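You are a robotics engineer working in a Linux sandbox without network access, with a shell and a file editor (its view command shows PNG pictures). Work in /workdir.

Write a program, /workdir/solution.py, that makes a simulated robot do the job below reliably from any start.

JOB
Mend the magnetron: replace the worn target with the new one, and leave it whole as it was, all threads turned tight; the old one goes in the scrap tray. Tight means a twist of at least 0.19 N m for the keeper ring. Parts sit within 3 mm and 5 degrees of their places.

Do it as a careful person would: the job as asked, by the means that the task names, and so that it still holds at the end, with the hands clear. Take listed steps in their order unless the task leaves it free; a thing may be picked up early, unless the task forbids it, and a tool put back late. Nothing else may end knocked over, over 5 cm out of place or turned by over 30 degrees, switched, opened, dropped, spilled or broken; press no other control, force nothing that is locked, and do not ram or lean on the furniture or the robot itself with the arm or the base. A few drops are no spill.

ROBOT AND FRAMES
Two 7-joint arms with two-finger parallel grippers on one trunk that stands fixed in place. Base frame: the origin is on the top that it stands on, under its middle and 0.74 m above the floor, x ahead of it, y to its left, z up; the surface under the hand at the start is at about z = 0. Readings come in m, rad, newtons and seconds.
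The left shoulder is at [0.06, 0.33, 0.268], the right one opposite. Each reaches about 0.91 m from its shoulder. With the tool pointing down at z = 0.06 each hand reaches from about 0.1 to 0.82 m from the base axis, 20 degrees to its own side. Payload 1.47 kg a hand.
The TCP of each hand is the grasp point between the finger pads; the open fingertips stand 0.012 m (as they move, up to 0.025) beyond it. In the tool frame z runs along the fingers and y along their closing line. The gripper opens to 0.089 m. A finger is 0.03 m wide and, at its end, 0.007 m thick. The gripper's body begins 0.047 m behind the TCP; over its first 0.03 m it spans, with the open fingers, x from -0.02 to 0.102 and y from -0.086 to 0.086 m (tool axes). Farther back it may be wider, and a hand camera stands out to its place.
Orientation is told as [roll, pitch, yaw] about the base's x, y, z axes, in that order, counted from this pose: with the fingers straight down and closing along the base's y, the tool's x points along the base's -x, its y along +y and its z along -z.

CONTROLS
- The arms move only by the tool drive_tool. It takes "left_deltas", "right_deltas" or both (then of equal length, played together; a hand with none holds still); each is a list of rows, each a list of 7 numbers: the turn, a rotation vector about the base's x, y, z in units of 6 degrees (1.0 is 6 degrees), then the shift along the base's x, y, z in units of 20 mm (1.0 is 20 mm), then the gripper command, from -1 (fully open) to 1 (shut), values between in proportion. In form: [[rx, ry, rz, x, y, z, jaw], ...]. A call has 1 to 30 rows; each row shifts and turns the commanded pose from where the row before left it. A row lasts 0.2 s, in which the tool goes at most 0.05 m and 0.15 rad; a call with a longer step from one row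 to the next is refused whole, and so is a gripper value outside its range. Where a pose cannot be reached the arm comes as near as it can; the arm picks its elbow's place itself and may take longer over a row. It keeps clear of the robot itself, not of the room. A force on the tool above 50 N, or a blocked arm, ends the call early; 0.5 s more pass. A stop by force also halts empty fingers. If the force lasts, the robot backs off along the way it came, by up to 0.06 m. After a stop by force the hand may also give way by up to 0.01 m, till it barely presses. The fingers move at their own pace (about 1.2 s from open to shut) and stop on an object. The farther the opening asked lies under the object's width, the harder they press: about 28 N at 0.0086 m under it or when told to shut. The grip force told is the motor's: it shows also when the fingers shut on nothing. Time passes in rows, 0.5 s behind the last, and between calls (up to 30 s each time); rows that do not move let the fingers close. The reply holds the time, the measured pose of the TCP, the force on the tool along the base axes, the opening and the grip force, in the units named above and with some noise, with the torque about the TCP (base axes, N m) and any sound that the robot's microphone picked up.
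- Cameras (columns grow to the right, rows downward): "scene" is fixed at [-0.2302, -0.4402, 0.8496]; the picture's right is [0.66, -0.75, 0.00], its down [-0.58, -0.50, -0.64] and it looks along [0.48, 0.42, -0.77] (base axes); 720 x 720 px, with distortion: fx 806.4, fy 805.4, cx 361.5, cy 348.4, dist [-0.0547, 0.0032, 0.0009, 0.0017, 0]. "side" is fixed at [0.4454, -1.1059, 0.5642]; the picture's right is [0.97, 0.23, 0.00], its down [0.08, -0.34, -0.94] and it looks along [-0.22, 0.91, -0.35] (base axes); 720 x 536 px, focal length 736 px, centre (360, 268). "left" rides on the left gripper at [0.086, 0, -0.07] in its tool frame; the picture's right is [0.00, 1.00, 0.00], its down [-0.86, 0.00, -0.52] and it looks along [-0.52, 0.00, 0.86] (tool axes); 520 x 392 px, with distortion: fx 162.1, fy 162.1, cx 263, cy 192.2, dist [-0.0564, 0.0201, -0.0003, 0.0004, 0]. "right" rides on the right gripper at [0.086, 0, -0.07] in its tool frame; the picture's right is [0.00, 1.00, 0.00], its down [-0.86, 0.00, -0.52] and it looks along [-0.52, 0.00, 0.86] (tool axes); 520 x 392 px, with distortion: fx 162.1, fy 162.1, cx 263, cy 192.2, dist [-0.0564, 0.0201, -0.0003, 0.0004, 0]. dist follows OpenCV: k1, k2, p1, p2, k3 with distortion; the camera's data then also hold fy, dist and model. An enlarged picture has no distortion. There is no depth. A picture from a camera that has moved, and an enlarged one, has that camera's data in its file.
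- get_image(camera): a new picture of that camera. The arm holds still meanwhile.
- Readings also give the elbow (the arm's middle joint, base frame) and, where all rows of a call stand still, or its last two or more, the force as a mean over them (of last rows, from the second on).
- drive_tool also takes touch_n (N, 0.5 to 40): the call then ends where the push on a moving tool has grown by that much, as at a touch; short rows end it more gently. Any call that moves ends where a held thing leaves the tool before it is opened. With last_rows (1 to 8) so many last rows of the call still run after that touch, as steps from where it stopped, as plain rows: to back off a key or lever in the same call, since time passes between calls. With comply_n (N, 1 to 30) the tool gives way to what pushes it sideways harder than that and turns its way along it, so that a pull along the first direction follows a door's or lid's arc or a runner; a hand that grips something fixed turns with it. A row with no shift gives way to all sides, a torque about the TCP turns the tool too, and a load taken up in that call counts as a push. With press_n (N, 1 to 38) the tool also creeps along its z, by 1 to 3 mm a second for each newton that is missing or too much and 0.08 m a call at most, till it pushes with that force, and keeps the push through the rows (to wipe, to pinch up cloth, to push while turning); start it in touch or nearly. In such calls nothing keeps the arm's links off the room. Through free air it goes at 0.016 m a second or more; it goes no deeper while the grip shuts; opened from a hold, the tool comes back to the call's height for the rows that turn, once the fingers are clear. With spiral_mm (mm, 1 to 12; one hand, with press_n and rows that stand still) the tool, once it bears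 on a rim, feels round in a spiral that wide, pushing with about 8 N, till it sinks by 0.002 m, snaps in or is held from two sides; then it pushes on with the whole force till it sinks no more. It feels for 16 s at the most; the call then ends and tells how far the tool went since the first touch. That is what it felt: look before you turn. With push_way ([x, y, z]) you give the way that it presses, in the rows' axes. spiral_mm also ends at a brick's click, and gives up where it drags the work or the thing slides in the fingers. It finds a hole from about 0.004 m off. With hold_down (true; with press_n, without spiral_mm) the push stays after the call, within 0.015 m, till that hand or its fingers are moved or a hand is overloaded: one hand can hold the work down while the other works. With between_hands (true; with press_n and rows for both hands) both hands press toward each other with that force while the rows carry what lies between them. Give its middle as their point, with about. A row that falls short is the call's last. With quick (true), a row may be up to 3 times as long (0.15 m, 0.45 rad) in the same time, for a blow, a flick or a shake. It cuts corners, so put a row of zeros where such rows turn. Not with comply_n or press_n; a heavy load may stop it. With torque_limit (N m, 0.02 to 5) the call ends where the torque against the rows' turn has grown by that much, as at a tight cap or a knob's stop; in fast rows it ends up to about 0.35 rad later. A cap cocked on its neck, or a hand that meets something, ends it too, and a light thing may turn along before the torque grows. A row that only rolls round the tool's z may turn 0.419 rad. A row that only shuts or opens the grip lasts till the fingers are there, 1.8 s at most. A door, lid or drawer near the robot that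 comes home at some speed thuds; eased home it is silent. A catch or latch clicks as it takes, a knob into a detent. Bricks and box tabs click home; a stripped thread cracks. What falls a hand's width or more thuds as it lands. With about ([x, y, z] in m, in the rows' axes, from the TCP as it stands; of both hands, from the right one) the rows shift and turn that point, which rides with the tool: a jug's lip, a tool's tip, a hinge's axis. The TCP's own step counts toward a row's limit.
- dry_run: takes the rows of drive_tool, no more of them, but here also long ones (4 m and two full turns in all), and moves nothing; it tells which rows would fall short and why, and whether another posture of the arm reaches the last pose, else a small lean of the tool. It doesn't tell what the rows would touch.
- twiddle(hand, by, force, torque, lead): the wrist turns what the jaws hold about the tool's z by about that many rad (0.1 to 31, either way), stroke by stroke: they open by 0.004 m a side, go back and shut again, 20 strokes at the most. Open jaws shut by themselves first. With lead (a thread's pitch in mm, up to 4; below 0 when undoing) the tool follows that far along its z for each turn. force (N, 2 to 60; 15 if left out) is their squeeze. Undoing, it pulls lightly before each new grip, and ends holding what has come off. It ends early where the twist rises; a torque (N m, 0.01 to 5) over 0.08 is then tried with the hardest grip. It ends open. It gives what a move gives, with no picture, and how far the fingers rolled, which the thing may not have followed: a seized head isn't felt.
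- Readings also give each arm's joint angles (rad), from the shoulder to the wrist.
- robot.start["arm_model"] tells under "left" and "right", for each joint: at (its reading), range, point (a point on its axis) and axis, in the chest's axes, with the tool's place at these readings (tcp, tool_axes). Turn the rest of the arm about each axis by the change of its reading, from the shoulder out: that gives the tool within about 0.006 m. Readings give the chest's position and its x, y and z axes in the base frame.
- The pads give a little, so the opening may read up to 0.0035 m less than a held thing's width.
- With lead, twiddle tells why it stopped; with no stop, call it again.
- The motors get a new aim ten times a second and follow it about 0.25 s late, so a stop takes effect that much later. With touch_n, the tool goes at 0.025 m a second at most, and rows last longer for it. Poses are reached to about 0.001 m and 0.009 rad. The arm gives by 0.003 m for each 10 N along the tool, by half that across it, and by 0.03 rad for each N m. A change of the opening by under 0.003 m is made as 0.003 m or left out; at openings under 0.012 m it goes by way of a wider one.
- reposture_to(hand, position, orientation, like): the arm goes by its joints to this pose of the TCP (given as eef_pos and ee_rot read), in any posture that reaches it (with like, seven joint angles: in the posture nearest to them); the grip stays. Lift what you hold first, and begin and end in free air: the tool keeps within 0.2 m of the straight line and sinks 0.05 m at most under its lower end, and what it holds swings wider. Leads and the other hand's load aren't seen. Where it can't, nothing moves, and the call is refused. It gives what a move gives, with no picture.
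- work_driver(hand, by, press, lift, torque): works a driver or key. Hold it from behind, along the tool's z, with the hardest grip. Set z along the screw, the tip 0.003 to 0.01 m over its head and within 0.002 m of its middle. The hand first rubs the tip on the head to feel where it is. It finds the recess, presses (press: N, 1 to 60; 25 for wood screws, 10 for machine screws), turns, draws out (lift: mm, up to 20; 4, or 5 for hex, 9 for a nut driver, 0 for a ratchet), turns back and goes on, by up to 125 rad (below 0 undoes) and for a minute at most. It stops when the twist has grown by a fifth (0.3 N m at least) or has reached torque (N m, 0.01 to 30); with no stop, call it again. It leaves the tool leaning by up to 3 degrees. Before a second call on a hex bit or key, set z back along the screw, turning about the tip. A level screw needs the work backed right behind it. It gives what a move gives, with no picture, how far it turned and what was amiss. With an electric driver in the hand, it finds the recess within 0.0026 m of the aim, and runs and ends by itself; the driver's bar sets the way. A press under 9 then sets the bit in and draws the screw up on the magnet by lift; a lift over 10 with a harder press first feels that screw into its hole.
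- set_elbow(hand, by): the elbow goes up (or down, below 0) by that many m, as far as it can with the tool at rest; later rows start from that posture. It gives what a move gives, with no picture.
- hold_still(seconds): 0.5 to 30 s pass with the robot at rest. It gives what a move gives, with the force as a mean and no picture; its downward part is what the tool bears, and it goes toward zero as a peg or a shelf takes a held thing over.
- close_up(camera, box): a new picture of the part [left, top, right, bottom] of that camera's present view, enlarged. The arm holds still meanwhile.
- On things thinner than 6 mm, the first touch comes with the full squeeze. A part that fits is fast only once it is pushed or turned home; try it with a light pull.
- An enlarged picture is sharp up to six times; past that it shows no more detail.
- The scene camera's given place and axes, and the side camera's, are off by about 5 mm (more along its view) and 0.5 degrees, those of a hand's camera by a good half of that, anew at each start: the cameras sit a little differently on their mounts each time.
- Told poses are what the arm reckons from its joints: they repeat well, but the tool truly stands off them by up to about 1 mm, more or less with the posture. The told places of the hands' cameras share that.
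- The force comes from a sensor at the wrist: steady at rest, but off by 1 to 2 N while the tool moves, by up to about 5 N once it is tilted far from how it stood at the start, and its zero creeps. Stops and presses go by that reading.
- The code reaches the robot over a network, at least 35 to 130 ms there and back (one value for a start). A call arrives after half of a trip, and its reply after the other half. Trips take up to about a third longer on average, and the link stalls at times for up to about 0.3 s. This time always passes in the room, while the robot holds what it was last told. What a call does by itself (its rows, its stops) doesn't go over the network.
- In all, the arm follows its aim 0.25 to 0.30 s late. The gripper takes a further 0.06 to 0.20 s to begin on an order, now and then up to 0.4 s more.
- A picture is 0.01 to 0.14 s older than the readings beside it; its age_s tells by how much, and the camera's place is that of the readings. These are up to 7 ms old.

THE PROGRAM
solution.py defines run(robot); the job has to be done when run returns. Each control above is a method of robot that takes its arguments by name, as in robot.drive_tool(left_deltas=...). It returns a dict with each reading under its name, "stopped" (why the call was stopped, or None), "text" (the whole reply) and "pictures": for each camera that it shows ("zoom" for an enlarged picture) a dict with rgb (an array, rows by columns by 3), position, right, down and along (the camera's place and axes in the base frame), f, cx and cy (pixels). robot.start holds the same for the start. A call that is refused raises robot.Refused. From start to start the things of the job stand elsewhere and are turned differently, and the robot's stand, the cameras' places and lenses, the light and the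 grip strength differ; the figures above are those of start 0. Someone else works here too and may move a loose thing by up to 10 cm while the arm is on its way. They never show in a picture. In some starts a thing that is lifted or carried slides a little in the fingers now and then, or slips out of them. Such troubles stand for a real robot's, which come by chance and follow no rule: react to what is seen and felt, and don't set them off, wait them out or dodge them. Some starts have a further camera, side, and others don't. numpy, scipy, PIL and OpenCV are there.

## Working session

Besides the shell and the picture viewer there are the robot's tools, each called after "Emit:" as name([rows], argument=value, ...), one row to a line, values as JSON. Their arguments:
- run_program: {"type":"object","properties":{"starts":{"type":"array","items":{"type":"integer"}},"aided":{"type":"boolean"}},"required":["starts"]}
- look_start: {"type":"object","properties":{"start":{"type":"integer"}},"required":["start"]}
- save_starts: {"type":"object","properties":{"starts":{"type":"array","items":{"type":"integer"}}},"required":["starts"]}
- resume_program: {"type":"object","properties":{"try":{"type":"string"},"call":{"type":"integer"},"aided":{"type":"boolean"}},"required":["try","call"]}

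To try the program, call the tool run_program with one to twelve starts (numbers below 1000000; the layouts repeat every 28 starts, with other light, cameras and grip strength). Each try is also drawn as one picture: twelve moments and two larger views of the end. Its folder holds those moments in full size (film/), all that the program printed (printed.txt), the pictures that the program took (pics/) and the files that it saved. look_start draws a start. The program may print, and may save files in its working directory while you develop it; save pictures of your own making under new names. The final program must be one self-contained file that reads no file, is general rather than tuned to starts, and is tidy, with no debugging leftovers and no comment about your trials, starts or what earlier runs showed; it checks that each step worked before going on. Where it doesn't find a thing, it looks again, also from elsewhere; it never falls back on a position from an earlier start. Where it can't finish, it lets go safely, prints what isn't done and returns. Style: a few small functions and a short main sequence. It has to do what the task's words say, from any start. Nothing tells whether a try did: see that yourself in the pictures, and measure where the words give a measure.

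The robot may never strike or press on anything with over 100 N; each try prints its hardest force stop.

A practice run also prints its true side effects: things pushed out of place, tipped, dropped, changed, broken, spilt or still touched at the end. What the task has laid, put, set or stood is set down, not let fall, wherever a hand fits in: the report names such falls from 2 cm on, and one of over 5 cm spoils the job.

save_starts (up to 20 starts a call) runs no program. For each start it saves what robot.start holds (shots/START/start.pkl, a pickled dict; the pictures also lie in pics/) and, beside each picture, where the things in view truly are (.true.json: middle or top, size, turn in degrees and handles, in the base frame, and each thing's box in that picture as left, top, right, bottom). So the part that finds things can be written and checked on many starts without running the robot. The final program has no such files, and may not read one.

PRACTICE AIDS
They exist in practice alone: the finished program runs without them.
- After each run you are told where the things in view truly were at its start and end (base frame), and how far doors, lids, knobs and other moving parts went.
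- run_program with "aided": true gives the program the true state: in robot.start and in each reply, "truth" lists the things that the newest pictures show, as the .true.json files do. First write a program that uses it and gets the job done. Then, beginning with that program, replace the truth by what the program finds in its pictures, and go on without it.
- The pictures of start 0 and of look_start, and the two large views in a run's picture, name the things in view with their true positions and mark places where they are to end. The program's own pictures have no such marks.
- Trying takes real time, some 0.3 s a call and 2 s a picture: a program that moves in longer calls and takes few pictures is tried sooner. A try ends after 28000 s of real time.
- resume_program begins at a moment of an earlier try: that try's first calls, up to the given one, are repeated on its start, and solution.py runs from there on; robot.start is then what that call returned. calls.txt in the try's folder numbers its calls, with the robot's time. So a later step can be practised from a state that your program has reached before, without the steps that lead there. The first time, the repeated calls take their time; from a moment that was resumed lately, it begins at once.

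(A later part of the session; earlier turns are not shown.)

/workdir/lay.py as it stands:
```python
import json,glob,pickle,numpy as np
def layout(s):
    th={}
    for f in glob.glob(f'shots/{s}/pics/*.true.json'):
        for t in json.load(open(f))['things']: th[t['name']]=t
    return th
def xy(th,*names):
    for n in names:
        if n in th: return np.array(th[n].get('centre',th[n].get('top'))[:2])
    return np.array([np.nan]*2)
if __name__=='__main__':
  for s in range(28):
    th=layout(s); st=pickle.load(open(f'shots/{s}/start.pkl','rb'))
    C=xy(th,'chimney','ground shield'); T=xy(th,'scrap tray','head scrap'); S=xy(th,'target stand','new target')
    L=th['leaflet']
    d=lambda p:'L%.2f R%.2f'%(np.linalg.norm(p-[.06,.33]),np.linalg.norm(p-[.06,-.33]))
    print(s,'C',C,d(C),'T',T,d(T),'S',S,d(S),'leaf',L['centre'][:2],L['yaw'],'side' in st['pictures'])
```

```bash
mkdir -p /workdir/src && cd /workdir
cat > src/a_head.py <<'E'
"""Replace the worn target of a magnetron.

The hand cameras find the things; every grasp and every fit is preceded by a
close look and followed by a check.  Lengths are in m, angles in rad.
"""
from dataclasses import dataclass, field

import cv2
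import numpy as np
from scipy import ndimage
from scipy.optimize import least_squares
from scipy.spatial.transform import Rotation

TAU = 2 * np.pi
UP = np.array([0.0, 0.0, 1.0])
POINTING_DOWN = np.diag([-1.0, 1.0, -1.0])
FULL_OPENING = 0.089
TRAVEL_HEIGHT = 0.175


class Failure(Exception):
    """The job cannot be finished."""


class Retry(Exception):
    """A step went wrong in a way that a new attempt can mend."""


def unit(v):
    return v / np.linalg.norm(v, axis=-1, keepdims=True)


def wrap(angle):
    return (angle + np.pi) % TAU - np.pi


def heading(angle):
    return np.stack([np.cos(angle), np.sin(angle), np.zeros_like(angle)], axis=-1)


def bearing(v):
    return np.arctan2(v[1], v[0])


def rotation(vector):
    return Rotation.from_rotvec(vector).as_matrix()


def at_height(point, z):
    return np.array([point[0], point[1], z])


def apart(a, b):
    """Horizontal distance."""
    return np.linalg.norm(np.asarray(a)[..., :2] - np.asarray(b)[..., :2], axis=-1)


E
cat > src/b_hand.py <<'E'
# --------------------------------------------------------------------- pictures

class View:
    """A picture and the camera that took it."""

    def __init__(self, picture, position, axes):
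        self.rgb = np.asarray(picture["rgb"], dtype=np.float32)
        self.position, self.axes = position, axes
        self.focal = np.array([picture["f"], picture.get("fy", picture["f"])])
        self.centre = np.array([picture["cx"], picture["cy"]])
        self.dist = picture.get("dist")

    def project(self, points):
        local = (np.asarray(points) - self.position) @ self.axes
        xy = local[..., :2] / np.maximum(local[..., 2:], 1e-3)
        if self.dist is not None:
            r2 = np.minimum(np.sum(xy ** 2, axis=-1, keepdims=True), 9.0)
            xy = xy * (1 + self.dist[0] * r2 + self.dist[1] * r2 ** 2)
        return xy * self.focal + self.centre

    def inside(self, pixels, margin=1):
        height, width = self.rgb.shape[:2]
        return np.all((pixels >= margin) & (pixels <= np.array([width, height]) - 1 - margin), axis=-1)


def sample(image, pixels):
    """The image's values at pixels (..., 2), interpolated."""
    flat = np.clip(pixels, -9, 9999).astype(np.float32).reshape(-1, 2)
    padded = np.resize(flat, (len(flat) // 512 + 1, 512, 2))
    values = cv2.remap(image, padded, None, cv2.INTER_LINEAR, borderMode=cv2.BORDER_REPLICATE)
    return values.reshape((-1,) + image.shape[2:])[:len(flat)].reshape(pixels.shape[:-1] + image.shape[2:])


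# ------------------------------------------------------------------------ hands

def tip_length(opening):
    """How far the fingertips stand beyond the TCP; the fingers swing on 55 mm links."""
    return np.sqrt(0.055 ** 2 - (opening / 2 - 0.009) ** 2) - 0.030


@dataclass
class Pose:
    """A tool pose. The yaw is not wrapped; the lean is a rotation vector in tool axes."""
    position: np.ndarray
    yaw: float
    lean: np.ndarray = field(default_factory=lambda: np.zeros(3))

    @property
    def axes(self):
        return rotation(UP * self.yaw) @ POINTING_DOWN @ rotation(self.lean)

    @staticmethod
    def of(position, axes, yaw_near):
        turn = axes @ POINTING_DOWN
        yaw = np.arctan2(turn[1, 0] - turn[0, 1], turn[0, 0] + turn[1, 1])
        level = Pose(position, yaw_near + wrap(yaw - yaw_near))
        return Pose(position, level.yaw, Rotation.from_matrix(level.axes.T @ axes).as_rotvec())

    def shifted(self, shift, turn=0.0):
        return Pose(self.position + shift, self.yaw + turn, self.lean)

    def at(self, z):
        return Pose(at_height(self.position, z), self.yaw, self.lean)

    def toward(self, goal, share):
        return Pose(self.position + share * (goal.position - self.position),
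                    self.yaw + share * (goal.yaw - self.yaw), self.lean + share * (goal.lean - self.lean))


class Hand:
    """One arm with its gripper and camera."""

    def __init__(self, robot, name):
        self.robot, self.name, self.reply = robot, name, robot.start
        self.side = 1 if name == "left" else -1
        self.shoulder = at_height(robot.start["arm_model"][name]["point"][0], 0.0)
        self.opening = FULL_OPENING
        self.aim = self.pose
        self.lens = robot.start["pictures"][name]
        position, axes = self.told_camera(self.lens)
        self.mount = self.pose.axes.T @ (position - self.position), self.pose.axes.T @ axes
        self.mount_error = np.zeros(6)

    def reading(self, key):
        return np.array(self.reply[f"{self.name}_{key}"], dtype=float)

    @property
    def position(self):
        return self.reading("eef_pos")

    @property
    def width(self):
        return float(self.reading("width"))

    @property
    def pose(self):
        axes = Rotation.from_euler("xyz", self.reading("ee_rot")).as_matrix() @ POINTING_DOWN
        roll = self.side * self.reading("joint angles")[6]
        return Pose.of(self.position, axes, bearing(self.position - self.shoulder) + np.pi + roll)

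    def stance(self, position, yaw):
        """The pose at this place with the yaw counted so that the wrist need not pass its stop."""
        outward = bearing(position - self.shoulder)
        return Pose(np.array(position, dtype=float), outward + (yaw - outward) % TAU)

    # Moving

    def rows(self, poses):
        jaw = float(np.clip(1 - 2 * self.opening / FULL_OPENING, -1, 1))
        rows = []
        for a, b in zip([self.aim] + poses, poses):
            turn = Rotation.from_matrix(b.axes @ a.axes.T).as_rotvec() / np.radians(6)
            shift = (np.round(b.position, 4) - np.round(a.position, 4)) / 0.02
            rows.append([*map(float, turn), *map(float, shift), jaw])
        return {f"{self.name}_deltas": rows}

    def drive(self, poses, **options):
        """Run through the poses. Returns False if the move was stopped on the way."""
        for first in range(0, len(poses), 30):
            chunk = poses[first:first + 30]
            self.reply = self.robot.drive_tool(**self.rows(chunk), **options)
            trace(self, options)
            stopped = self.reply["stopped"]
            if stopped or "press_n" in options or "out of reach" in self.reply["text"]:
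                self.aim = self.pose if "press_n" not in options else self.aim.at(self.position[2])
                if stopped and "left the tool" in stopped:
                    raise Retry("the part left the fingers")
                return False
            self.aim = chunk[-1]
        return True

    def move(self, goal, speed=0.1, turn_speed=0.7, **options):
        """Go to the goal in a straight line."""
        return self.drive(line(self.aim, goal, speed / 5, turn_speed / 5), **options)

    def feel_down(self, z, speed=0.008, force=3.0):
        """Go down to z, or until the tool touches something. Returns True at a touch."""
        before = self.aim
        if self.move(before.at(z), speed, touch_n=force):
            return False
        self.aim = before.at(self.position[2])
        return True

    def settle(self, goal, tolerance=0.0004):
        """Nudge the aim until the measured pose is at the goal; the joints move in small steps."""
        for _ in range(4):
            miss = goal.position - self.position
            if np.linalg.norm(miss[:2]) < tolerance and abs(miss[2]) < 2 * tolerance:
                break
            self.drive([self.aim.shifted(miss * (1.0 if np.linalg.norm(miss) > 0.001 else 0.6))] * 2)

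    def route(self, goal, height):
        """Corners of the way to the goal: up, across around the shoulder, down."""
        height = max(height, goal.position[2])
        start, end = self.aim.at(max(height, self.aim.position[2])), goal.at(height)
        corners = [start]
        for share in np.linspace(0, 1, 7)[1:-1]:
            pose = start.toward(end, share)
            least = min(0.24, np.interp(share, [0, 1], [apart(p.position, self.shoulder) for p in (start, end)]))
            outward = at_height(pose.position, 0) - self.shoulder
            corners.append(pose.shifted(unit(outward) * max(0.0, least - np.linalg.norm(outward))))
        return corners + [end, goal]

    def reaches(self, poses):
        try:
            return "every row is in reach" in self.robot.dry_run(**self.rows(poses))["text"]
        except self.robot.Refused:
            return False

    def travel(self, goal, height=TRAVEL_HEIGHT):
        corners = self.route(goal, height)
        poses = [p for a, b in zip([self.aim] + corners, corners) for p in line(a, b, 0.022, 0.14)]
        if not self.drive(poses) and np.linalg.norm(self.position - goal.position) > 0.004:
            raise Retry("the arm did not get there")

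    def grip(self, opening):
        self.opening = min(opening, FULL_OPENING)
        self.drive([self.aim] * 2)
        return self.width

    def force(self):
        self.reply = self.robot.hold_still(seconds=0.5)
        return self.reading("ft_force")

    def heard(self, sound):
        return sound in self.reply["text"]

    # Looking

    @staticmethod
    def told_camera(picture):
        axes = np.array([picture["right"], picture["down"], picture["along"]], dtype=float).T
        return np.array(picture["position"], dtype=float), axes

    def view(self, picture):
        position, axes = self.told_camera(picture)
        return View(picture, position + axes @ self.mount_error[:3], axes @ rotation(self.mount_error[3:]))

    def look(self):
        reply = self.robot.get_image(camera=self.name)
        note_truth(self, reply)
        return self.view(reply["pictures"][self.name])

    def look_closely(self, point, radius):
        """An enlarged picture of what lies within the radius of the point."""
        pose = self.pose
        whole = View(self.lens, pose.position + pose.axes @ self.mount[0], pose.axes @ self.mount[1])
        ball = np.asarray(point) + radius * unit(np.array(list(np.ndindex(3, 3, 3))) - 1.001)
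        pixels = whole.project(ball)
        size = np.array(whole.rgb.shape[1::-1])
        box = size * np.clip(np.max(np.ptp(pixels, axis=0) / size), 1 / 6, 1)
        corner = np.clip((pixels.min(axis=0) + pixels.max(axis=0) - box) / 2, 0, size - box)
        reply = self.robot.close_up(camera=self.name, box=[int(v) for v in (*corner, *(corner + box))])
        note_truth(self, reply)
        return self.view(reply["pictures"]["zoom"])


def line(start, goal, step, turn_step):
    """Evenly spaced poses from start (left out) to goal."""
    turn = abs(goal.yaw - start.yaw) + np.linalg.norm(goal.lean - start.lean)
    count = int(np.ceil(max(np.linalg.norm(goal.position - start.position) / step, turn / turn_step) - 1e-6))
    return [start.toward(goal, (k + 1) / count) for k in range(count)]


E
cat > t_mask.py <<'E'
import sys,pickle,numpy as np,cv2
exec(open('src/a_head.py').read()); exec(open('src/b_hand.py').read())
out=[]
for s in [0,3,5,9,12,16,20,23,26]:
    st=pickle.load(open(f'shots/{s}/start.pkl','rb')); p=st['pictures']['left']
    v=View(p,*Hand.told_camera(p))
    g=np.stack(np.meshgrid(np.arange(0.15,0.4,0.01),np.arange(-0.3,0.5,0.01),[0.]),-1).reshape(-1,3)
    px=v.project(g); px=px[v.inside(px)]
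    L=np.log(cv2.GaussianBlur(v.rgb,(0,0),0.8)+8)
    c=np.stack([L[...,0]-L[...,1],L[...,2]-L[...,1],L[...,1]],-1)
    cs=sample(c,px); cs=cs[cs[:,1]-cs[:,0]>0.2]; c0=np.median(cs,0); print(s,c0,np.percentile(cs,[5,95],axis=0).round(2).tolist())
    k=(c[...,:2]@c0[:2])/(c0[:2]@c0[:2]); o=np.cross(c[...,:2],c0[:2])/(c0[:2]@c0[:2])
    m=(k>0.45)&(abs(o)<0.3)&(c[...,2]>c0[2]-0.7)
    im=v.rgb.astype(np.uint8).copy(); im[m]=im[m]*np.array([0.3,1,0.3]); out.append(im)
cv2.imwrite('my/t.png',np.vstack([np.hstack(out[i:i+3]) for i in (0,3,6)])[...,::-1])
E
python t_mask.py 2>&1 | grep -v Deprec
```

```text
  k=(c[...,:2]@c0[:2])/(c0[:2]@c0[:2]); o=np.cross(c[...,:2],c0[:2])/(c0[:2]@c0[:2])
0 [-0.27967465  0.17240015  4.9579363 ] [[-0.34, 0.14, 4.78], [-0.21, 0.2, 5.05]]
3 [-0.30080277  0.18175156  4.794347  ] [[-0.38, 0.15, 4.56], [-0.22, 0.21, 4.91]]
5 [-0.24211127  0.14702268  4.8690543 ] [[-0.32, 0.12, 4.58], [-0.14, 0.18, 5.04]]
9 [-0.2721514   0.15338846  5.004648  ] [[-0.36, 0.11, 4.54], [-0.16, 0.2, 5.15]]
12 [-0.31575367  0.1909629   5.040254  ] [[-0.41, 0.14, 4.53], [-0.18, 0.23, 5.22]]
16 [-0.245295    0.15707928  4.8115807 ] [[-0.36, 0.13, 4.31], [-0.14, 0.33, 4.92]]
20 [-0.22653252  0.12714113  4.8336368 ] [[-0.3, 0.1, 4.37], [-0.15, 0.16, 4.96]]
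23 [-0.3067512   0.17443903  4.9868827 ] [[-0.36, 0.14, 4.78], [-0.22, 0.2, 5.09]]
26 [-0.3165691   0.18718095  4.987467  ] [[-0.38, 0.16, 4.74], [-0.25, 0.22, 5.06]]
```

View /workdir/my/t.png

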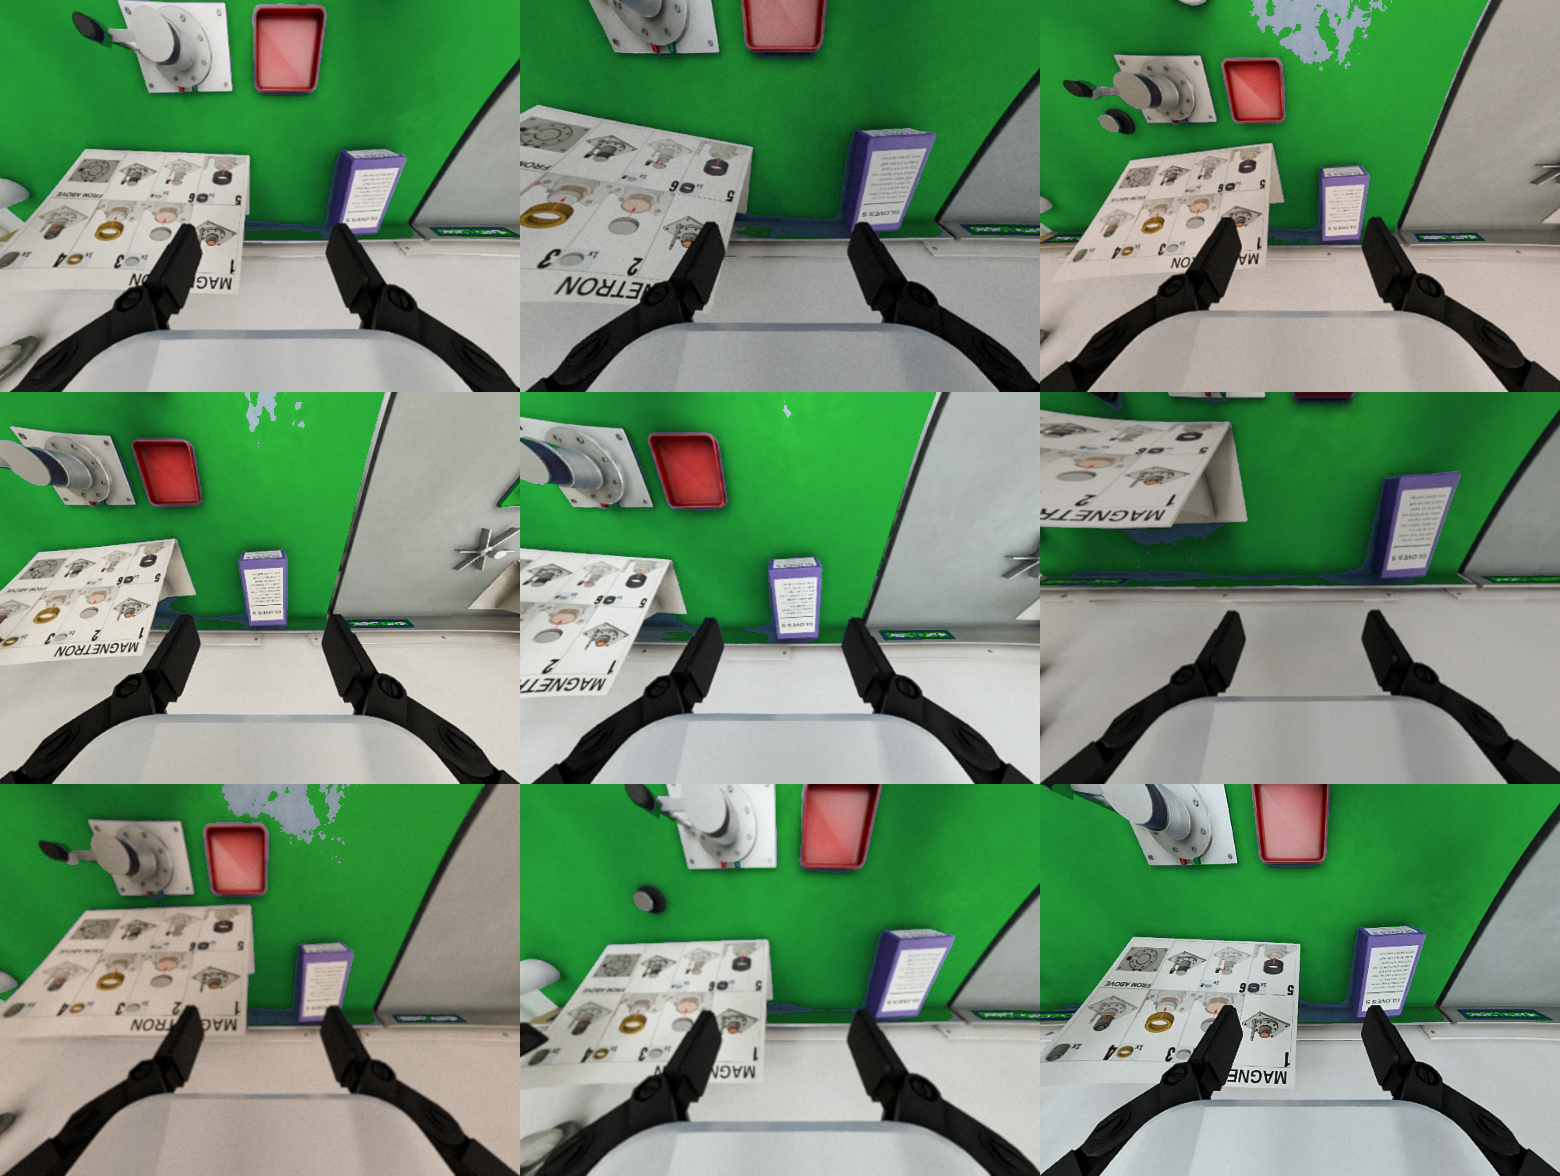

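```bash
cd /workdir && cat > src/c_bench.py <<'E'
# -------------------------------------------------------------------- the bench

CELL = 0.005
GRID = np.stack(np.meshgrid(np.arange(-0.05, 0.70, CELL), np.arange(-0.80, 0.80, CELL), [0.0],
                            indexing="ij"), axis=-1)[:, :, 0]


def on_grid(layer, points):
    """The values of a map of the bench under the points."""
    index = (np.asarray(points)[..., :2] - GRID[0, 0, :2]) / CELL
    return sample(layer.astype(np.float32), index[..., ::-1])


def tints(view):
    """Log colour ratios (red to green, blue to green) and log brightness."""
    logs = np.log(cv2.GaussianBlur(view.rgb, (0, 0), 0.8) + 8)
    return np.stack([logs[..., 0] - logs[..., 1], logs[..., 2] - logs[..., 1], logs[..., 1]], axis=-1)


def bare_top(view):
    """Where a whole picture shows the blue top; the white gripper body tells the colour cast."""
    tint = tints(view)
    tint[..., :2] -= np.median(tint[-40:, 180:340, :2], axis=(0, 1))
    blue = tint[..., 1] - tint[..., 0]
    if np.mean(blue > 0.2) < 0.02:
        return np.zeros(blue.shape, bool)
    usual = np.median(tint[blue > 0.2], axis=0)
    hue = np.arctan2(tint[..., 1], -tint[..., 0]) - np.arctan2(usual[1], -usual[0])
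    bright = tint[..., 2] - usual[2]
    return (blue > 0.3 * (usual[1] - usual[0])) & (abs(hue) < 0.4) & (bright > -0.7)


def free_cells(views):
    free = np.zeros(GRID.shape[:2], bool)
    for view in views:
        pixels = view.project(GRID)
        near = apart(GRID, view.position) < 1.6 * view.position[2]
        free |= near & view.inside(pixels) & (sample(bare_top(view).astype(np.float32), pixels) > 0.9)
    return ndimage.binary_closing(ndimage.binary_opening(free))


def signed_distance(blocked):
    return CELL * (ndimage.distance_transform_edt(~blocked) - ndimage.distance_transform_edt(blocked))


def hand_outline(opening):
    """Points on the underside of fingers, links, body and camera: tool x, y and height over the TCP."""
    tip, half = tip_length(opening), opening / 2
    points = [(x, s * (half + out), height - tip) for s in (-1, 1)
              for wide, out, height in ((0.015, 0.002, 0), (0.015, 0.008, 0), (0.018, 0.02, 0.036),
                                        (0.02, 0.031, 0.045), (0.02, 0.042, 0.053))
              for x in (-wide, 0, wide)]
    points += [(x, y, 0.047) for x in (-0.02, 0.02) for y in np.linspace(-0.06, 0.06, 9)]
    points += [(x, y, 0.075) for x in (-0.04, 0.04) for y in np.linspace(-0.05, 0.05, 7)]
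    points += [(x, y, 0.047) for x in np.linspace(0.035, 0.102, 6) for y in (-0.024, 0, 0.024)]
    return np.array(points)


def clearance(pose, opening, pillars):
    """The least gap between the hand and upright cylinders (x, y, radius, top)."""
    outline = hand_outline(opening)
    points = pose.position + (outline * (1, 1, -1)) @ pose.axes.T
    pillars = np.array(pillars)[:, None]
    gaps = np.maximum(apart(points, pillars) - pillars[..., 2], points[:, 2] - pillars[..., 3])
    return gaps.min(), points


E
cat > src/d_truth.py <<'E'
# ---- development aids
TRUTH = {}
def trace(hand, options):
    r = hand.reply; h = hand.name
    extra = [l for l in r['text'].split('\n') if not l.startswith(('clock', 'left_', 'right_', 'chest', 'left joints', 'right joints', 'stops so far'))]
    print(f"   {r['clock']} {h[0]} p={r[h+'_eef_pos']} r={r[h+'_ee_rot']} F={r[h+'_ft_force']} T={r[h+'_torque']} w={r[h+'_width']} g={r[h+'_finger_force']}", *[f'{k}={v}' for k, v in options.items()], ' | '.join(extra)[:150])
def note_truth(hand, reply):
    for t in reply.get('truth') or []:
        TRUTH[t['name']] = t
    TRUTH['seen'] = [t['name'] for t in reply.get('truth') or []]
    import pickle, os
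    n = TRUTH['n'] = TRUTH.get('n', 0) + 1
    pic = list(reply['pictures'].values())[0]
    os.makedirs('data', exist_ok=True)
    pickle.dump(dict(picture=pic, truth=reply.get('truth'), hand=hand.name, position=hand.position, axes=hand.pose.axes, width=hand.width, tag=TRUTH.get('tag'), mount_error=hand.mount_error), open(f'data/{n:03d}.pkl', 'wb'))
def tag(*words):
    TRUTH['tag'] = ' '.join(map(str, words)); print('==', TRUTH['tag'], f"(pic {TRUTH.get('n', 0) + 1})")
E
cat > src/e_aided.py <<'E'
@dataclass(eq=False)
class Part:
    name: str
    width: float
    height: float
    seat: float
    bite: float
    depth: float
    place: np.ndarray = None
    turn: float = 0.0
    yaw: float = None
    fitted: bool = True
    tilt: float = 0.0

def true_pose(part):
    t = TRUTH[part.name]; c = np.array(t['centre']); yaw = np.radians(t['yaw'])
    if part.name == 'shutter': c = c + 0.0405 * heading(yaw)
    return at_height(c, c[2] - part.height / 2), yaw + np.pi, t['tilt']

class Job:
    def __init__(self, robot):
        self.hands = [Hand(robot, 'left'), Hand(robot, 'right')]
        self.hand = self.hands[0]
        self.shutter = Part('shutter', 0.022, 0.030, 0.101, 0.018, 0.012)
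        self.chimney = Part('chimney', 0.052, 0.024, 0.075, 0.007, 0.008)
        self.shield = Part('ground shield', 0.059, 0.050, 0.032, 0.026, 0.040)
        self.ring = Part('keeper ring', 0.051, 0.015, 0.055, 0.003, 0.012)
        self.worn = Part('worn target', 0.038, 0.006, 0.060, 0.0025, 0.002)
        self.new = Part('new target', 0.038, 0.006, 0.060, 0.0015, 0.002, fitted=False)
        self.parts = [self.shutter, self.chimney, self.shield, self.ring, self.worn, self.new]

    def rest(self, hand):
        out = hand.side * 1.3
        goal = at_height(hand.shoulder + 0.32 * heading(out), 0.34)
        turn = out - bearing(hand.position - hand.shoulder)
        hand.travel(Pose(goal, hand.aim.yaw + turn), 0.34)

    def survey(self):
        self.rest(self.hands[1])
        hand = self.hand; views = []
        tag('survey')
        for y, yaw in ((0.17, 0), (0.17, np.pi), (-0.15, np.pi), (-0.15, 0)):
            hand.travel(hand.stance(np.array([0.28, y, 0.31]), yaw), 0.31)
            views.append(hand.look())
        self.centre = at_height(TRUTH['chimney']['centre'], 0); self.post_way = np.radians(TRUTH['chimney']['yaw'])
        self.post = self.centre + 0.066 * heading(self.post_way)
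        self.tray = at_height(TRUTH['scrap tray']['centre'], 0)
        for part in self.parts: part.place = at_height(self.centre, part.seat)
        self.shutter.place = at_height(self.post, 0.101); self.shutter.turn = self.post_way + np.pi
        self.new.place = true_pose(self.new)[0]; self.stand = at_height(self.new.place, 0)
        free = free_cells(views)
        known = (apart(GRID, self.centre) < 0.125) | (apart(GRID, self.tray) < 0.095) | (apart(GRID, self.stand) < 0.045)
        self.room = signed_distance(~free); self.clutter = signed_distance(~free & ~known)
        cv2.imwrite('free.png', free.astype(np.uint8) * 255)
        options = [hand.stance(self.centre, self.post_way + k * np.pi).yaw for k in (0, 1)]
        middle = bearing(self.centre - hand.shoulder) + np.pi
        self.work_yaw = min(options, key=lambda y: abs(y - middle))
        self.view_yaw = self.work_yaw + 0.5 * np.sign(middle - self.work_yaw)
        tag('calibrate')
        for turn, z in ((-1.2, 0.18), (0.0, 0.22), (1.2, 0.18)):
            hand.travel(Pose(at_height(self.centre, z), self.work_yaw + turn))
            hand.look_closely(at_height(self.centre, 0.01), 0.125)

    def pillars(self, without):
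        things = [(*self.post[:2], 0.009, 0.112), (*self.centre[:2], 0.06, 0.028), (0, 0, 0.062, 0.3)]
        things += [(*h.shoulder[:2], 0.07, 0.4) for h in self.hands]
        if apart(without.place, self.centre) > 0.01: things.append((*self.centre[:2], 0.028, 0.062))
        for p in self.parts:
            if p is not without and apart(p.place, without.place) > 0.01:
                things.append((*p.place[:2], p.width / 2, p.place[2] + p.height))
                if p is self.shutter: things.append((*(p.place + 0.066 * heading(p.turn))[:2], 0.028, p.place[2] + 0.003))
        return things

    def stance(self, part, place, wish, yaws=None):
        hand = self.hand; opening = part.width + 0.016
        position = at_height(place, place[2] + part.bite + tip_length(part.width))
        old, part.place = part.place, place; pillars = self.pillars(part); part.place = old
        rated = []
        for yaw in (wish + np.arange(24) * TAU / 24 if yaws is None else yaws):
            pose = hand.stance(position, yaw)
            gap, points = clearance(pose, opening, pillars)
            wrist = np.pi - abs(pose.yaw - bearing(position - hand.shoulder) - np.pi)
            cost = (60 * max(0, 0.015 - gap) + 8 * max(0, 0.01 - on_grid(self.clutter, points).min())
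                    + max(0, 0.7 - wrist) + 0.05 * abs(wrap(yaw - wish)))
            rated.append((cost, gap, pose))
        for cost, gap, pose in sorted(rated, key=lambda r: r[0])[:8]:
            if hand.reaches(hand.route(pose, TRAVEL_HEIGHT)):
                print('stance', part.name, np.round(pose.position, 3), round(pose.yaw, 2), round(cost, 2), round(gap, 3)); return pose
            print('unreachable', round(pose.yaw, 2), hand.robot.dry_run(**hand.rows(hand.route(pose, TRAVEL_HEIGHT)))['text'][:300])
        raise Failure('no reach')

    def parking(self, part):
        hand = self.hand
        reach = apart(GRID, hand.shoulder); short = lambda need, have: np.maximum(0, need - have)
        big = 0.025 if part is self.shutter else 0
        cost = apart(GRID, self.centre) + 20 * short(0.05 + big, self.room) + 5 * short(0.11, self.clutter)
        cost += 10 * (short(0.27, reach) + short(reach, 0.6))
        cost += 10 * (short(0.13 + big, apart(GRID, self.post)) + short(0.13, apart(GRID, self.centre)))
        for other in self.parts:
            if other is not part and not other.fitted:
                middle = other.place + (0.03 * heading(other.turn) if other is self.shutter else 0)
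                cost += 10 * short(0.11 + big + (0.025 if other is self.shutter else 0), apart(GRID, middle))
        for share in (0.6, 0.8):
            cost += 3 * short(0.08, on_grid(self.clutter, self.centre + share * (GRID - self.centre)))
        spot = GRID.reshape(-1, 3)[np.argmin(cost)]
        print('parking', part.name, spot, cost.min())
        return spot.copy()

    def see(self, part, what, point=None):
        tag(what, part.name)
        middle = (part.place if point is None else point) + UP * part.height / 2
        if part is self.shutter: self.hand.look_closely(middle + 0.035 * heading(part.turn), 0.07)
        else: self.hand.look_closely(middle, 0.045)
        place, turn, tilt = true_pose(part)
        print('truth', part.name, np.round(place, 4), round(np.degrees(turn)), 'tilt', tilt, 'off', np.round(1000 * (place - (middle - UP * part.height / 2)), 1), part.name in TRUTH['seen'])
        return place, turn, tilt

    def grasp(self, part, wish=None):
        hand = self.hand
        for attempt in range(4):
            if part is self.shutter: yaws = [part.turn + self.shutter_grip]
            else: yaws = None
            wish_ = wish if wish is not None else self.view_yaw if part.fitted or part.yaw is None else part.yaw
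            pose = self.stance(part, part.place, wish_, yaws)
            hand.opening = part.width + 0.016
            hover = max(part.place[2] + part.height + 0.02, 0.06) + tip_length(hand.opening)
            hand.travel(pose.at(hover))
            place, turn, tilt = self.see(part, 'before grasp')
            if part.name not in TRUTH['seen']:
                hand.move(hand.aim.at(0.25)); tag('search'); hand.look(); place, turn, tilt = true_pose(part)
            moved = apart(place, part.place) > 0.006
            part.place, part.turn = place, turn
            if tilt > 15: raise Failure(f'{part.name} lies tilted')
            if moved: print('MOVED'); part.fitted = False; continue
            pose = Pose(at_height(place, place[2] + part.bite + tip_length(part.width)), pose.yaw)
            hand.move(pose.at(hover))
            if hand.feel_down(pose.position[2], 0.025, 5): print('TOUCHED'); continue
            hand.settle(pose)
            width = hand.grip(0)
            if abs(width - part.width) < 0.003:
                self.hold = part.place - hand.position; self.hold_pose = hand.pose; self.hold_turn = part.turn - hand.pose.yaw
                return
            print('WRONG WIDTH'); hand.grip(part.width + 0.016)
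        raise Failure(f'could not grasp the {part.name}')

    def held(self, part, what):
        hand = self.hand; now = hand.pose
        expected = now.position + now.axes @ self.hold_pose.axes.T @ self.hold
        part.turn = now.yaw + self.hold_turn
        place, turn, tilt = self.see(part, what, expected)
        if np.linalg.norm(place - expected) > 0.025:
            raise Retry('not in hand')
        if np.linalg.norm(place - expected) > 0.0018 or tilt > 1.5: print('SLID')
        self.hold, self.hold_pose, self.hold_turn = place - now.position, now, turn - now.yaw
        return place, turn

    def lift(self, part):
        hand = self.hand
        self.held(part, 'gripped')
        was_fitted, part.fitted = part.fitted, False
        if was_fitted and part in (self.shutter, self.shield):
            for _ in range(10):
                hand.move(hand.aim.shifted(0.003 * UP), 0.005)
                if hand.heard('pop'): break
        hand.move(hand.aim.shifted((part.depth + 0.008) * UP), 0.02)
        self.held(part, 'lifted')

    def carry_height(self, part):
        return 0.127 + part.bite + tip_length(part.width)

    def set_down(self, part, spot, wish):
        hand = self.hand
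        if part is self.shutter:
            pose = self.stance(part, spot, wish); spot = spot - 0.03 * heading(pose.yaw + self.hold_turn)
            pose = self.stance(part, spot, pose.yaw, [pose.yaw])
        else: pose = self.stance(part, spot, wish)
        hand.travel(pose.shifted(0.06 * UP), self.carry_height(part))
        self.held(part, 'over spot')
        tag('spot'); hand.look()
        floor = spot[2] - self.hold[2]
        hand.move(pose.at(floor + 0.012), 0.06)
        hand.feel_down(floor - 0.006)
        part.place = at_height(hand.position + self.hold, spot[2]); part.yaw = pose.yaw
        hand.grip(part.width + 0.016)
        hand.move(hand.aim.shifted((part.height + 0.035) * UP))
        part.place, part.turn, _ = self.see(part, 'set down')

    def retrying(self, part, step):
        for attempt in range(4):
            try: return step()
            except Retry as e:
                print('RETRY', part.name, e)
                hand = self.hand
                tag('dropped', part.name); hand.look()
                hand.grip(part.width + 0.016); hand.move(hand.aim.at(0.25)); hand.look()
                part.place, part.turn, tilt = true_pose(part); part.fitted = False
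                print('now at', TRUTH[part.name], part.name in TRUTH['seen'])
        raise Failure('too many retries')

    def take_off(self, part):
        def step():
            self.grasp(part); self.lift(part)
            self.set_down(part, self.parking(part), self.hand.aim.yaw)
        self.retrying(part, step)

    def unscrew(self):
        hand, ring = self.hand, self.ring
        self.grasp(ring, self.work_yaw - 0.96)
        self.held(ring, 'gripped')
        for stroke in range(18):
            hand.move(hand.aim.shifted(0.0003 * UP, 1.92), turn_speed=0.7 if stroke == 0 else 1.4)
            if stroke >= 7:
                down = hand.aim
                hand.move(down.shifted(0.003 * UP), 0.01)
                if hand.force()[2] > -2.8: break
                hand.move(down)
            hand.grip(ring.width + 0.011)
            hand.move(hand.aim.shifted(0, -1.92), turn_speed=2.0)
            hand.grip(0)
        else: raise Failure('ring stays on')
        print('STROKES', stroke + 1)
        ring.fitted = False
        def step():
            if hand.opening > 0: self.grasp(ring)
            self.lift(ring); self.set_down(ring, self.parking(ring), self.view_yaw)
        self.retrying(ring, step)

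    def scrap(self):
        def step():
            self.grasp(self.worn); self.lift(self.worn)
            self.tray = at_height(TRUTH['scrap tray']['centre'], 0)
            self.set_down(self.worn, at_height(self.tray, 0.004), self.view_yaw)
        self.retrying(self.worn, step)

    def offer(self, part, yaw):
        hand = self.hand
        self.grasp(part); self.lift(part)
        seat = at_height(self.post if part is self.shutter else self.centre, part.seat)
        if part is self.shutter: yaw = self.post_way + np.pi - self.hold_turn
        pose = hand.stance(seat + UP * (part.depth + 0.008 - self.hold[2]), yaw)
        hand.travel(pose, self.carry_height(part))
        for _ in range(2):
            place, turn = self.held(part, 'over seat')
            turn = wrap(self.post_way + np.pi - turn) if part is self.shutter else 0
            miss = at_height(seat - place, 0)
            if np.linalg.norm(miss) < 0.0015 and abs(turn) < 0.02: break
            hand.move(hand.aim.shifted(miss, turn), 0.02)
        tag('seat', part.name); hand.look_closely(at_height(self.centre, 0.04), 0.085)
        hand.settle(Pose(hand.position + (miss if np.linalg.norm(miss) < 0.0015 else 0), hand.aim.yaw))
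        bottom = seat[2] - self.hold[2]
        hand.feel_down(bottom - 0.004, 0.01, 4)
        print('short of seat', round(1000 * (hand.position[2] - bottom), 1), hand.force())
        return seat

    def fit(self, part):
        hand = self.hand
        def step():
            seat = self.offer(part, self.view_yaw)
            self.held(part, 'touched down')
            hand.grip(part.width + 0.016)
            part.place, part.fitted = seat, True
            top = part.seat + part.height
            hand.move(hand.aim.at(top + 0.02 + 0.025))
            if part in (self.shutter, self.shield):
                self.see(part, 'before push')
                hand.grip(0.036 if part is self.shield else 0.004)
                hand.feel_down(top + tip_length(hand.opening) - 0.002, 0.02)
                for k in range(8):
                    hand.move(hand.aim.shifted(-0.002 * UP), 0.005)
                    if hand.heard('snap') or hand.reading('ft_force')[2] > 34: break
                hand.move(hand.aim.at(top + 0.045), 0.03)
                hand.grip(part.width + 0.016)
            self.see(part, 'fitted')
        self.retrying(part, step)

    def screw_on(self):
        hand, ring = self.hand, self.ring
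        self.retrying(ring, lambda: self.offer(ring, self.work_yaw + 0.96))
        self.held(ring, 'touched down')
        hand.move(hand.aim.shifted(-0.0005 * UP))
        for stroke in range(16):
            start = hand.aim
            done = not hand.move(start.shifted(-0.0003 * UP, -1.92), turn_speed=0.7, torque_limit=0.3)
            hand.force(); print('torque', hand.reading('torque'))
            hand.grip(ring.width + 0.011)
            if done: break
            hand.move(hand.aim.shifted(0, 1.92), turn_speed=2.0)
            hand.grip(0)
        print('STROKES', stroke + 1)
        ring.place, ring.fitted = at_height(self.centre, ring.seat), True
        hand.move(hand.aim.shifted(0.035 * UP)); hand.move(Pose(hand.aim.position, self.view_yaw))
        self.see(ring, 'fitted')

def run(robot):
    job = Job(robot)
    try:
        job.survey()
        hand = job.hand
        middle = bearing(job.post - hand.shoulder) + np.pi
        job.shutter_grip = min((-np.pi / 2, np.pi / 2), key=lambda g: abs(hand.stance(job.post, job.shutter.turn + g).yaw - middle))
        for part in (job.shutter, job.chimney, job.shield): job.take_off(part)
        job.unscrew(); job.scrap(); job.fit(job.new); job.screw_on()
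        for part in (job.shield, job.chimney, job.shutter): job.fit(part)
        hand.move(hand.aim.at(0.25)); tag('end'); hand.look()
        print('DONE')
    except (Failure, Retry) as e:
        print('FAILED', e)
E
cat src/a_head.py src/b_hand.py src/c_bench.py src/d_truth.py src/e_aided.py > solution.py; python -c "import ast;ast.parse(open('solution.py').read())"; python -c "
exec(open('src/a_head.py').read()); exec(open('src/b_hand.py').read()); import lib
for w in (0,0.022,0.05,0.089): print(tip_length(w),lib.tip(w))"
```

```text
0.024258639865002145 0.02421282273762352
0.024963624334645183 0.02492488674599449
0.022621288467691472 0.022591917835093185
0.01200892762258994 0.011998479694203971
```

Emit:
run_program(starts=[1], aided=true)

```text
start 1: the program ran to its end; ended at 554 s after 369 calls; force stops 0; side effects: none; picture: runs/012_start1/film.png
truly, at the start (base frame, m): new target middle [0.139, -0.171, 0.029], turned -102.0 degrees; chimney middle [0.21, -0.02, 0.087], turned -90.0 degrees; ground shield middle [0.21, -0.02, 0.057], turned -90.0 degrees; shutter middle [0.21, -0.045, 0.116], turned -90.0 degrees; head scrap top [0.215, 0.18, 0.004], turned -90.0 degrees; leaflet middle [0.519, -0.125, 0.133], turned -86.0 degrees; scrap tray middle [0.215, 0.18, 0.013], turned -90.0 degrees; target stand middle [0.139, -0.171, 0.013], turned -102.0 degrees
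truly, at the end (base frame, m): new target middle [0.21, -0.02, 0.063], turned -102.0 degrees; chimney middle [0.31, 0.095, 0.012], turned -90.0 degrees; keeper ring middle [0.21, -0.02, 0.062], turned 172.0 degrees; ground shield middle [0.21, -0.02, 0.057], turned -92.0 degrees; shutter middle [0.323, -0.186, 0.015], turned -104.0 degrees; worn target middle [0.215, 0.18, 0.007], turned -90.0 degrees; head scrap top [0.215, 0.18, 0.004], turned -90.0 degrees; target stand middle [0.139, -0.171, 0.013], turned -102.0 degrees; scrap tray middle [0.215, 0.18, 0.013], turned -90.0 degrees; leaflet middle [0.519, -0.125, 0.133], turned -86.0 degrees
ruth ground shield [ 0.21  -0.02   0.081] 88 tilt 0 off [ 0.7 -0.2  0.9] True
== seat ground shield (pic 84)
   535.2 l p=[0.21, -0.0198, 0.0803] r=[-0.002, 0.002, 2.07] F=[1.0, -0.5, -2.3] T=[0.05, 0.03, -0.03] w=0.0589 g=26.7 touch_n=4 stopped in row 26 (left hand): the force on the tool changed by as much as was asked; the commanded pose now lies on the row's line, as far along as t
short of seat 2.2 [ 0.9 -0.6 -2.4]
== touched down ground shield (pic 85)
truth ground shield [ 0.21  -0.02   0.034] 88 tilt 0 off [-0.1  0.3 -0.3] True
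   538.1 l p=[0.21, -0.0199, 0.0804] r=[-0.002, 0.002, 2.07] F=[0.3, -0.4, -0.1] T=[0.05, 0.03, -0.02] w=0.0745 g=0.1 
   539.4 l p=[0.2096, -0.0201, 0.1272] r=[-0.002, 0.002, 2.07] F=[-0.5, -0.6, -0.1] T=[0.08, -0.07, -0.03] w=0.0745 g=0.1 
== before push ground shield (pic 86)
truth ground shield [ 0.21  -0.02   0.033] 88 tilt 0 off [0. 0. 1.] True
   541.4 l p=[0.2096, -0.0202, 0.127] r=[-0.002, 0.0, 2.07] F=[-0.2, -0.4, -0.1] T=[0.06, -0.04, -0.03] w=0.0356 g=0.0 
   543.5 l p=[0.2105, -0.0209, 0.1075] r=[-0.002, 0.0, 2.07] F=[-0.2, 0.0, 1.1] T=[0.06, 0.0, -0.02] w=0.0356 g=0.0 touch_n=3.0 stopped in row 6 (left hand): the force on the tool changed by as much as was asked; the commanded pose now lies on the row's line, as far along as th
   544.6 l p=[0.2103, -0.0208, 0.1074] r=[-0.002, 0.0, 2.07] F=[0.0, 0.9, 6.0] T=[0.12, 0.02, -0.02] w=0.0356 g=0.7 
   545.7 l p=[0.2104, -0.021, 0.1073] r=[-0.004, 0.002, 2.072] F=[0.6, 1.6, 10.5] T=[0.16, 0.0, -0.01] w=0.0359 g=1.0 
   546.8 l p=[0.2105, -0.0213, 0.107] r=[-0.005, 0.0, 2.07] F=[-0.4, 3.8, 16.2] T=[0.25, 0.0, -0.01] w=0.0365 g=2.2 
   548.5 l p=[0.2104, -0.0212, 0.1057] r=[-0.004, 0.0, 2.072] F=[-1.8, 4.7, 18.0] T=[0.28, -0.04, 0.0] w=0.0373 g=3.4 heard: snap
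   549.3 l p=[0.2104, -0.0194, 0.1075] r=[-0.002, -0.002, 2.07] F=[-0.3, -0.4, 0.3] T=[0.04, -0.07, -0.03] w=0.0359 g=0.0 stopped in row 2 (left hand): the held thing left the tool; the commanded pose is now the measured one
RETRY ground shield the part left the fingers
== dropped ground shield (pic 87)
   551.2 l p=[0.2105, -0.0195, 0.1075] r=[-0.001, 0.002, 2.07] F=[-0.3, -0.4, 0.0] T=[0.05, -0.06, -0.02] w=0.0748 g=0.0 
   553.5 l p=[0.2104, -0.0193, 0.2502] r=[0.0, 0.002, 2.07] F=[0.1, -0.5, -0.1] T=[0.07, 0.0, -0.02] w=0.0748 g=0.1 
now at {'name': 'ground shield', 'centre': [0.21, -0.02, 0.057], 'size': [0.059, 0.059, 0.05], 'yaw': -92.0, 'tilt': 0, 'foot_top_z': [0.032, 0.082]} True
FAILED too many retries
```

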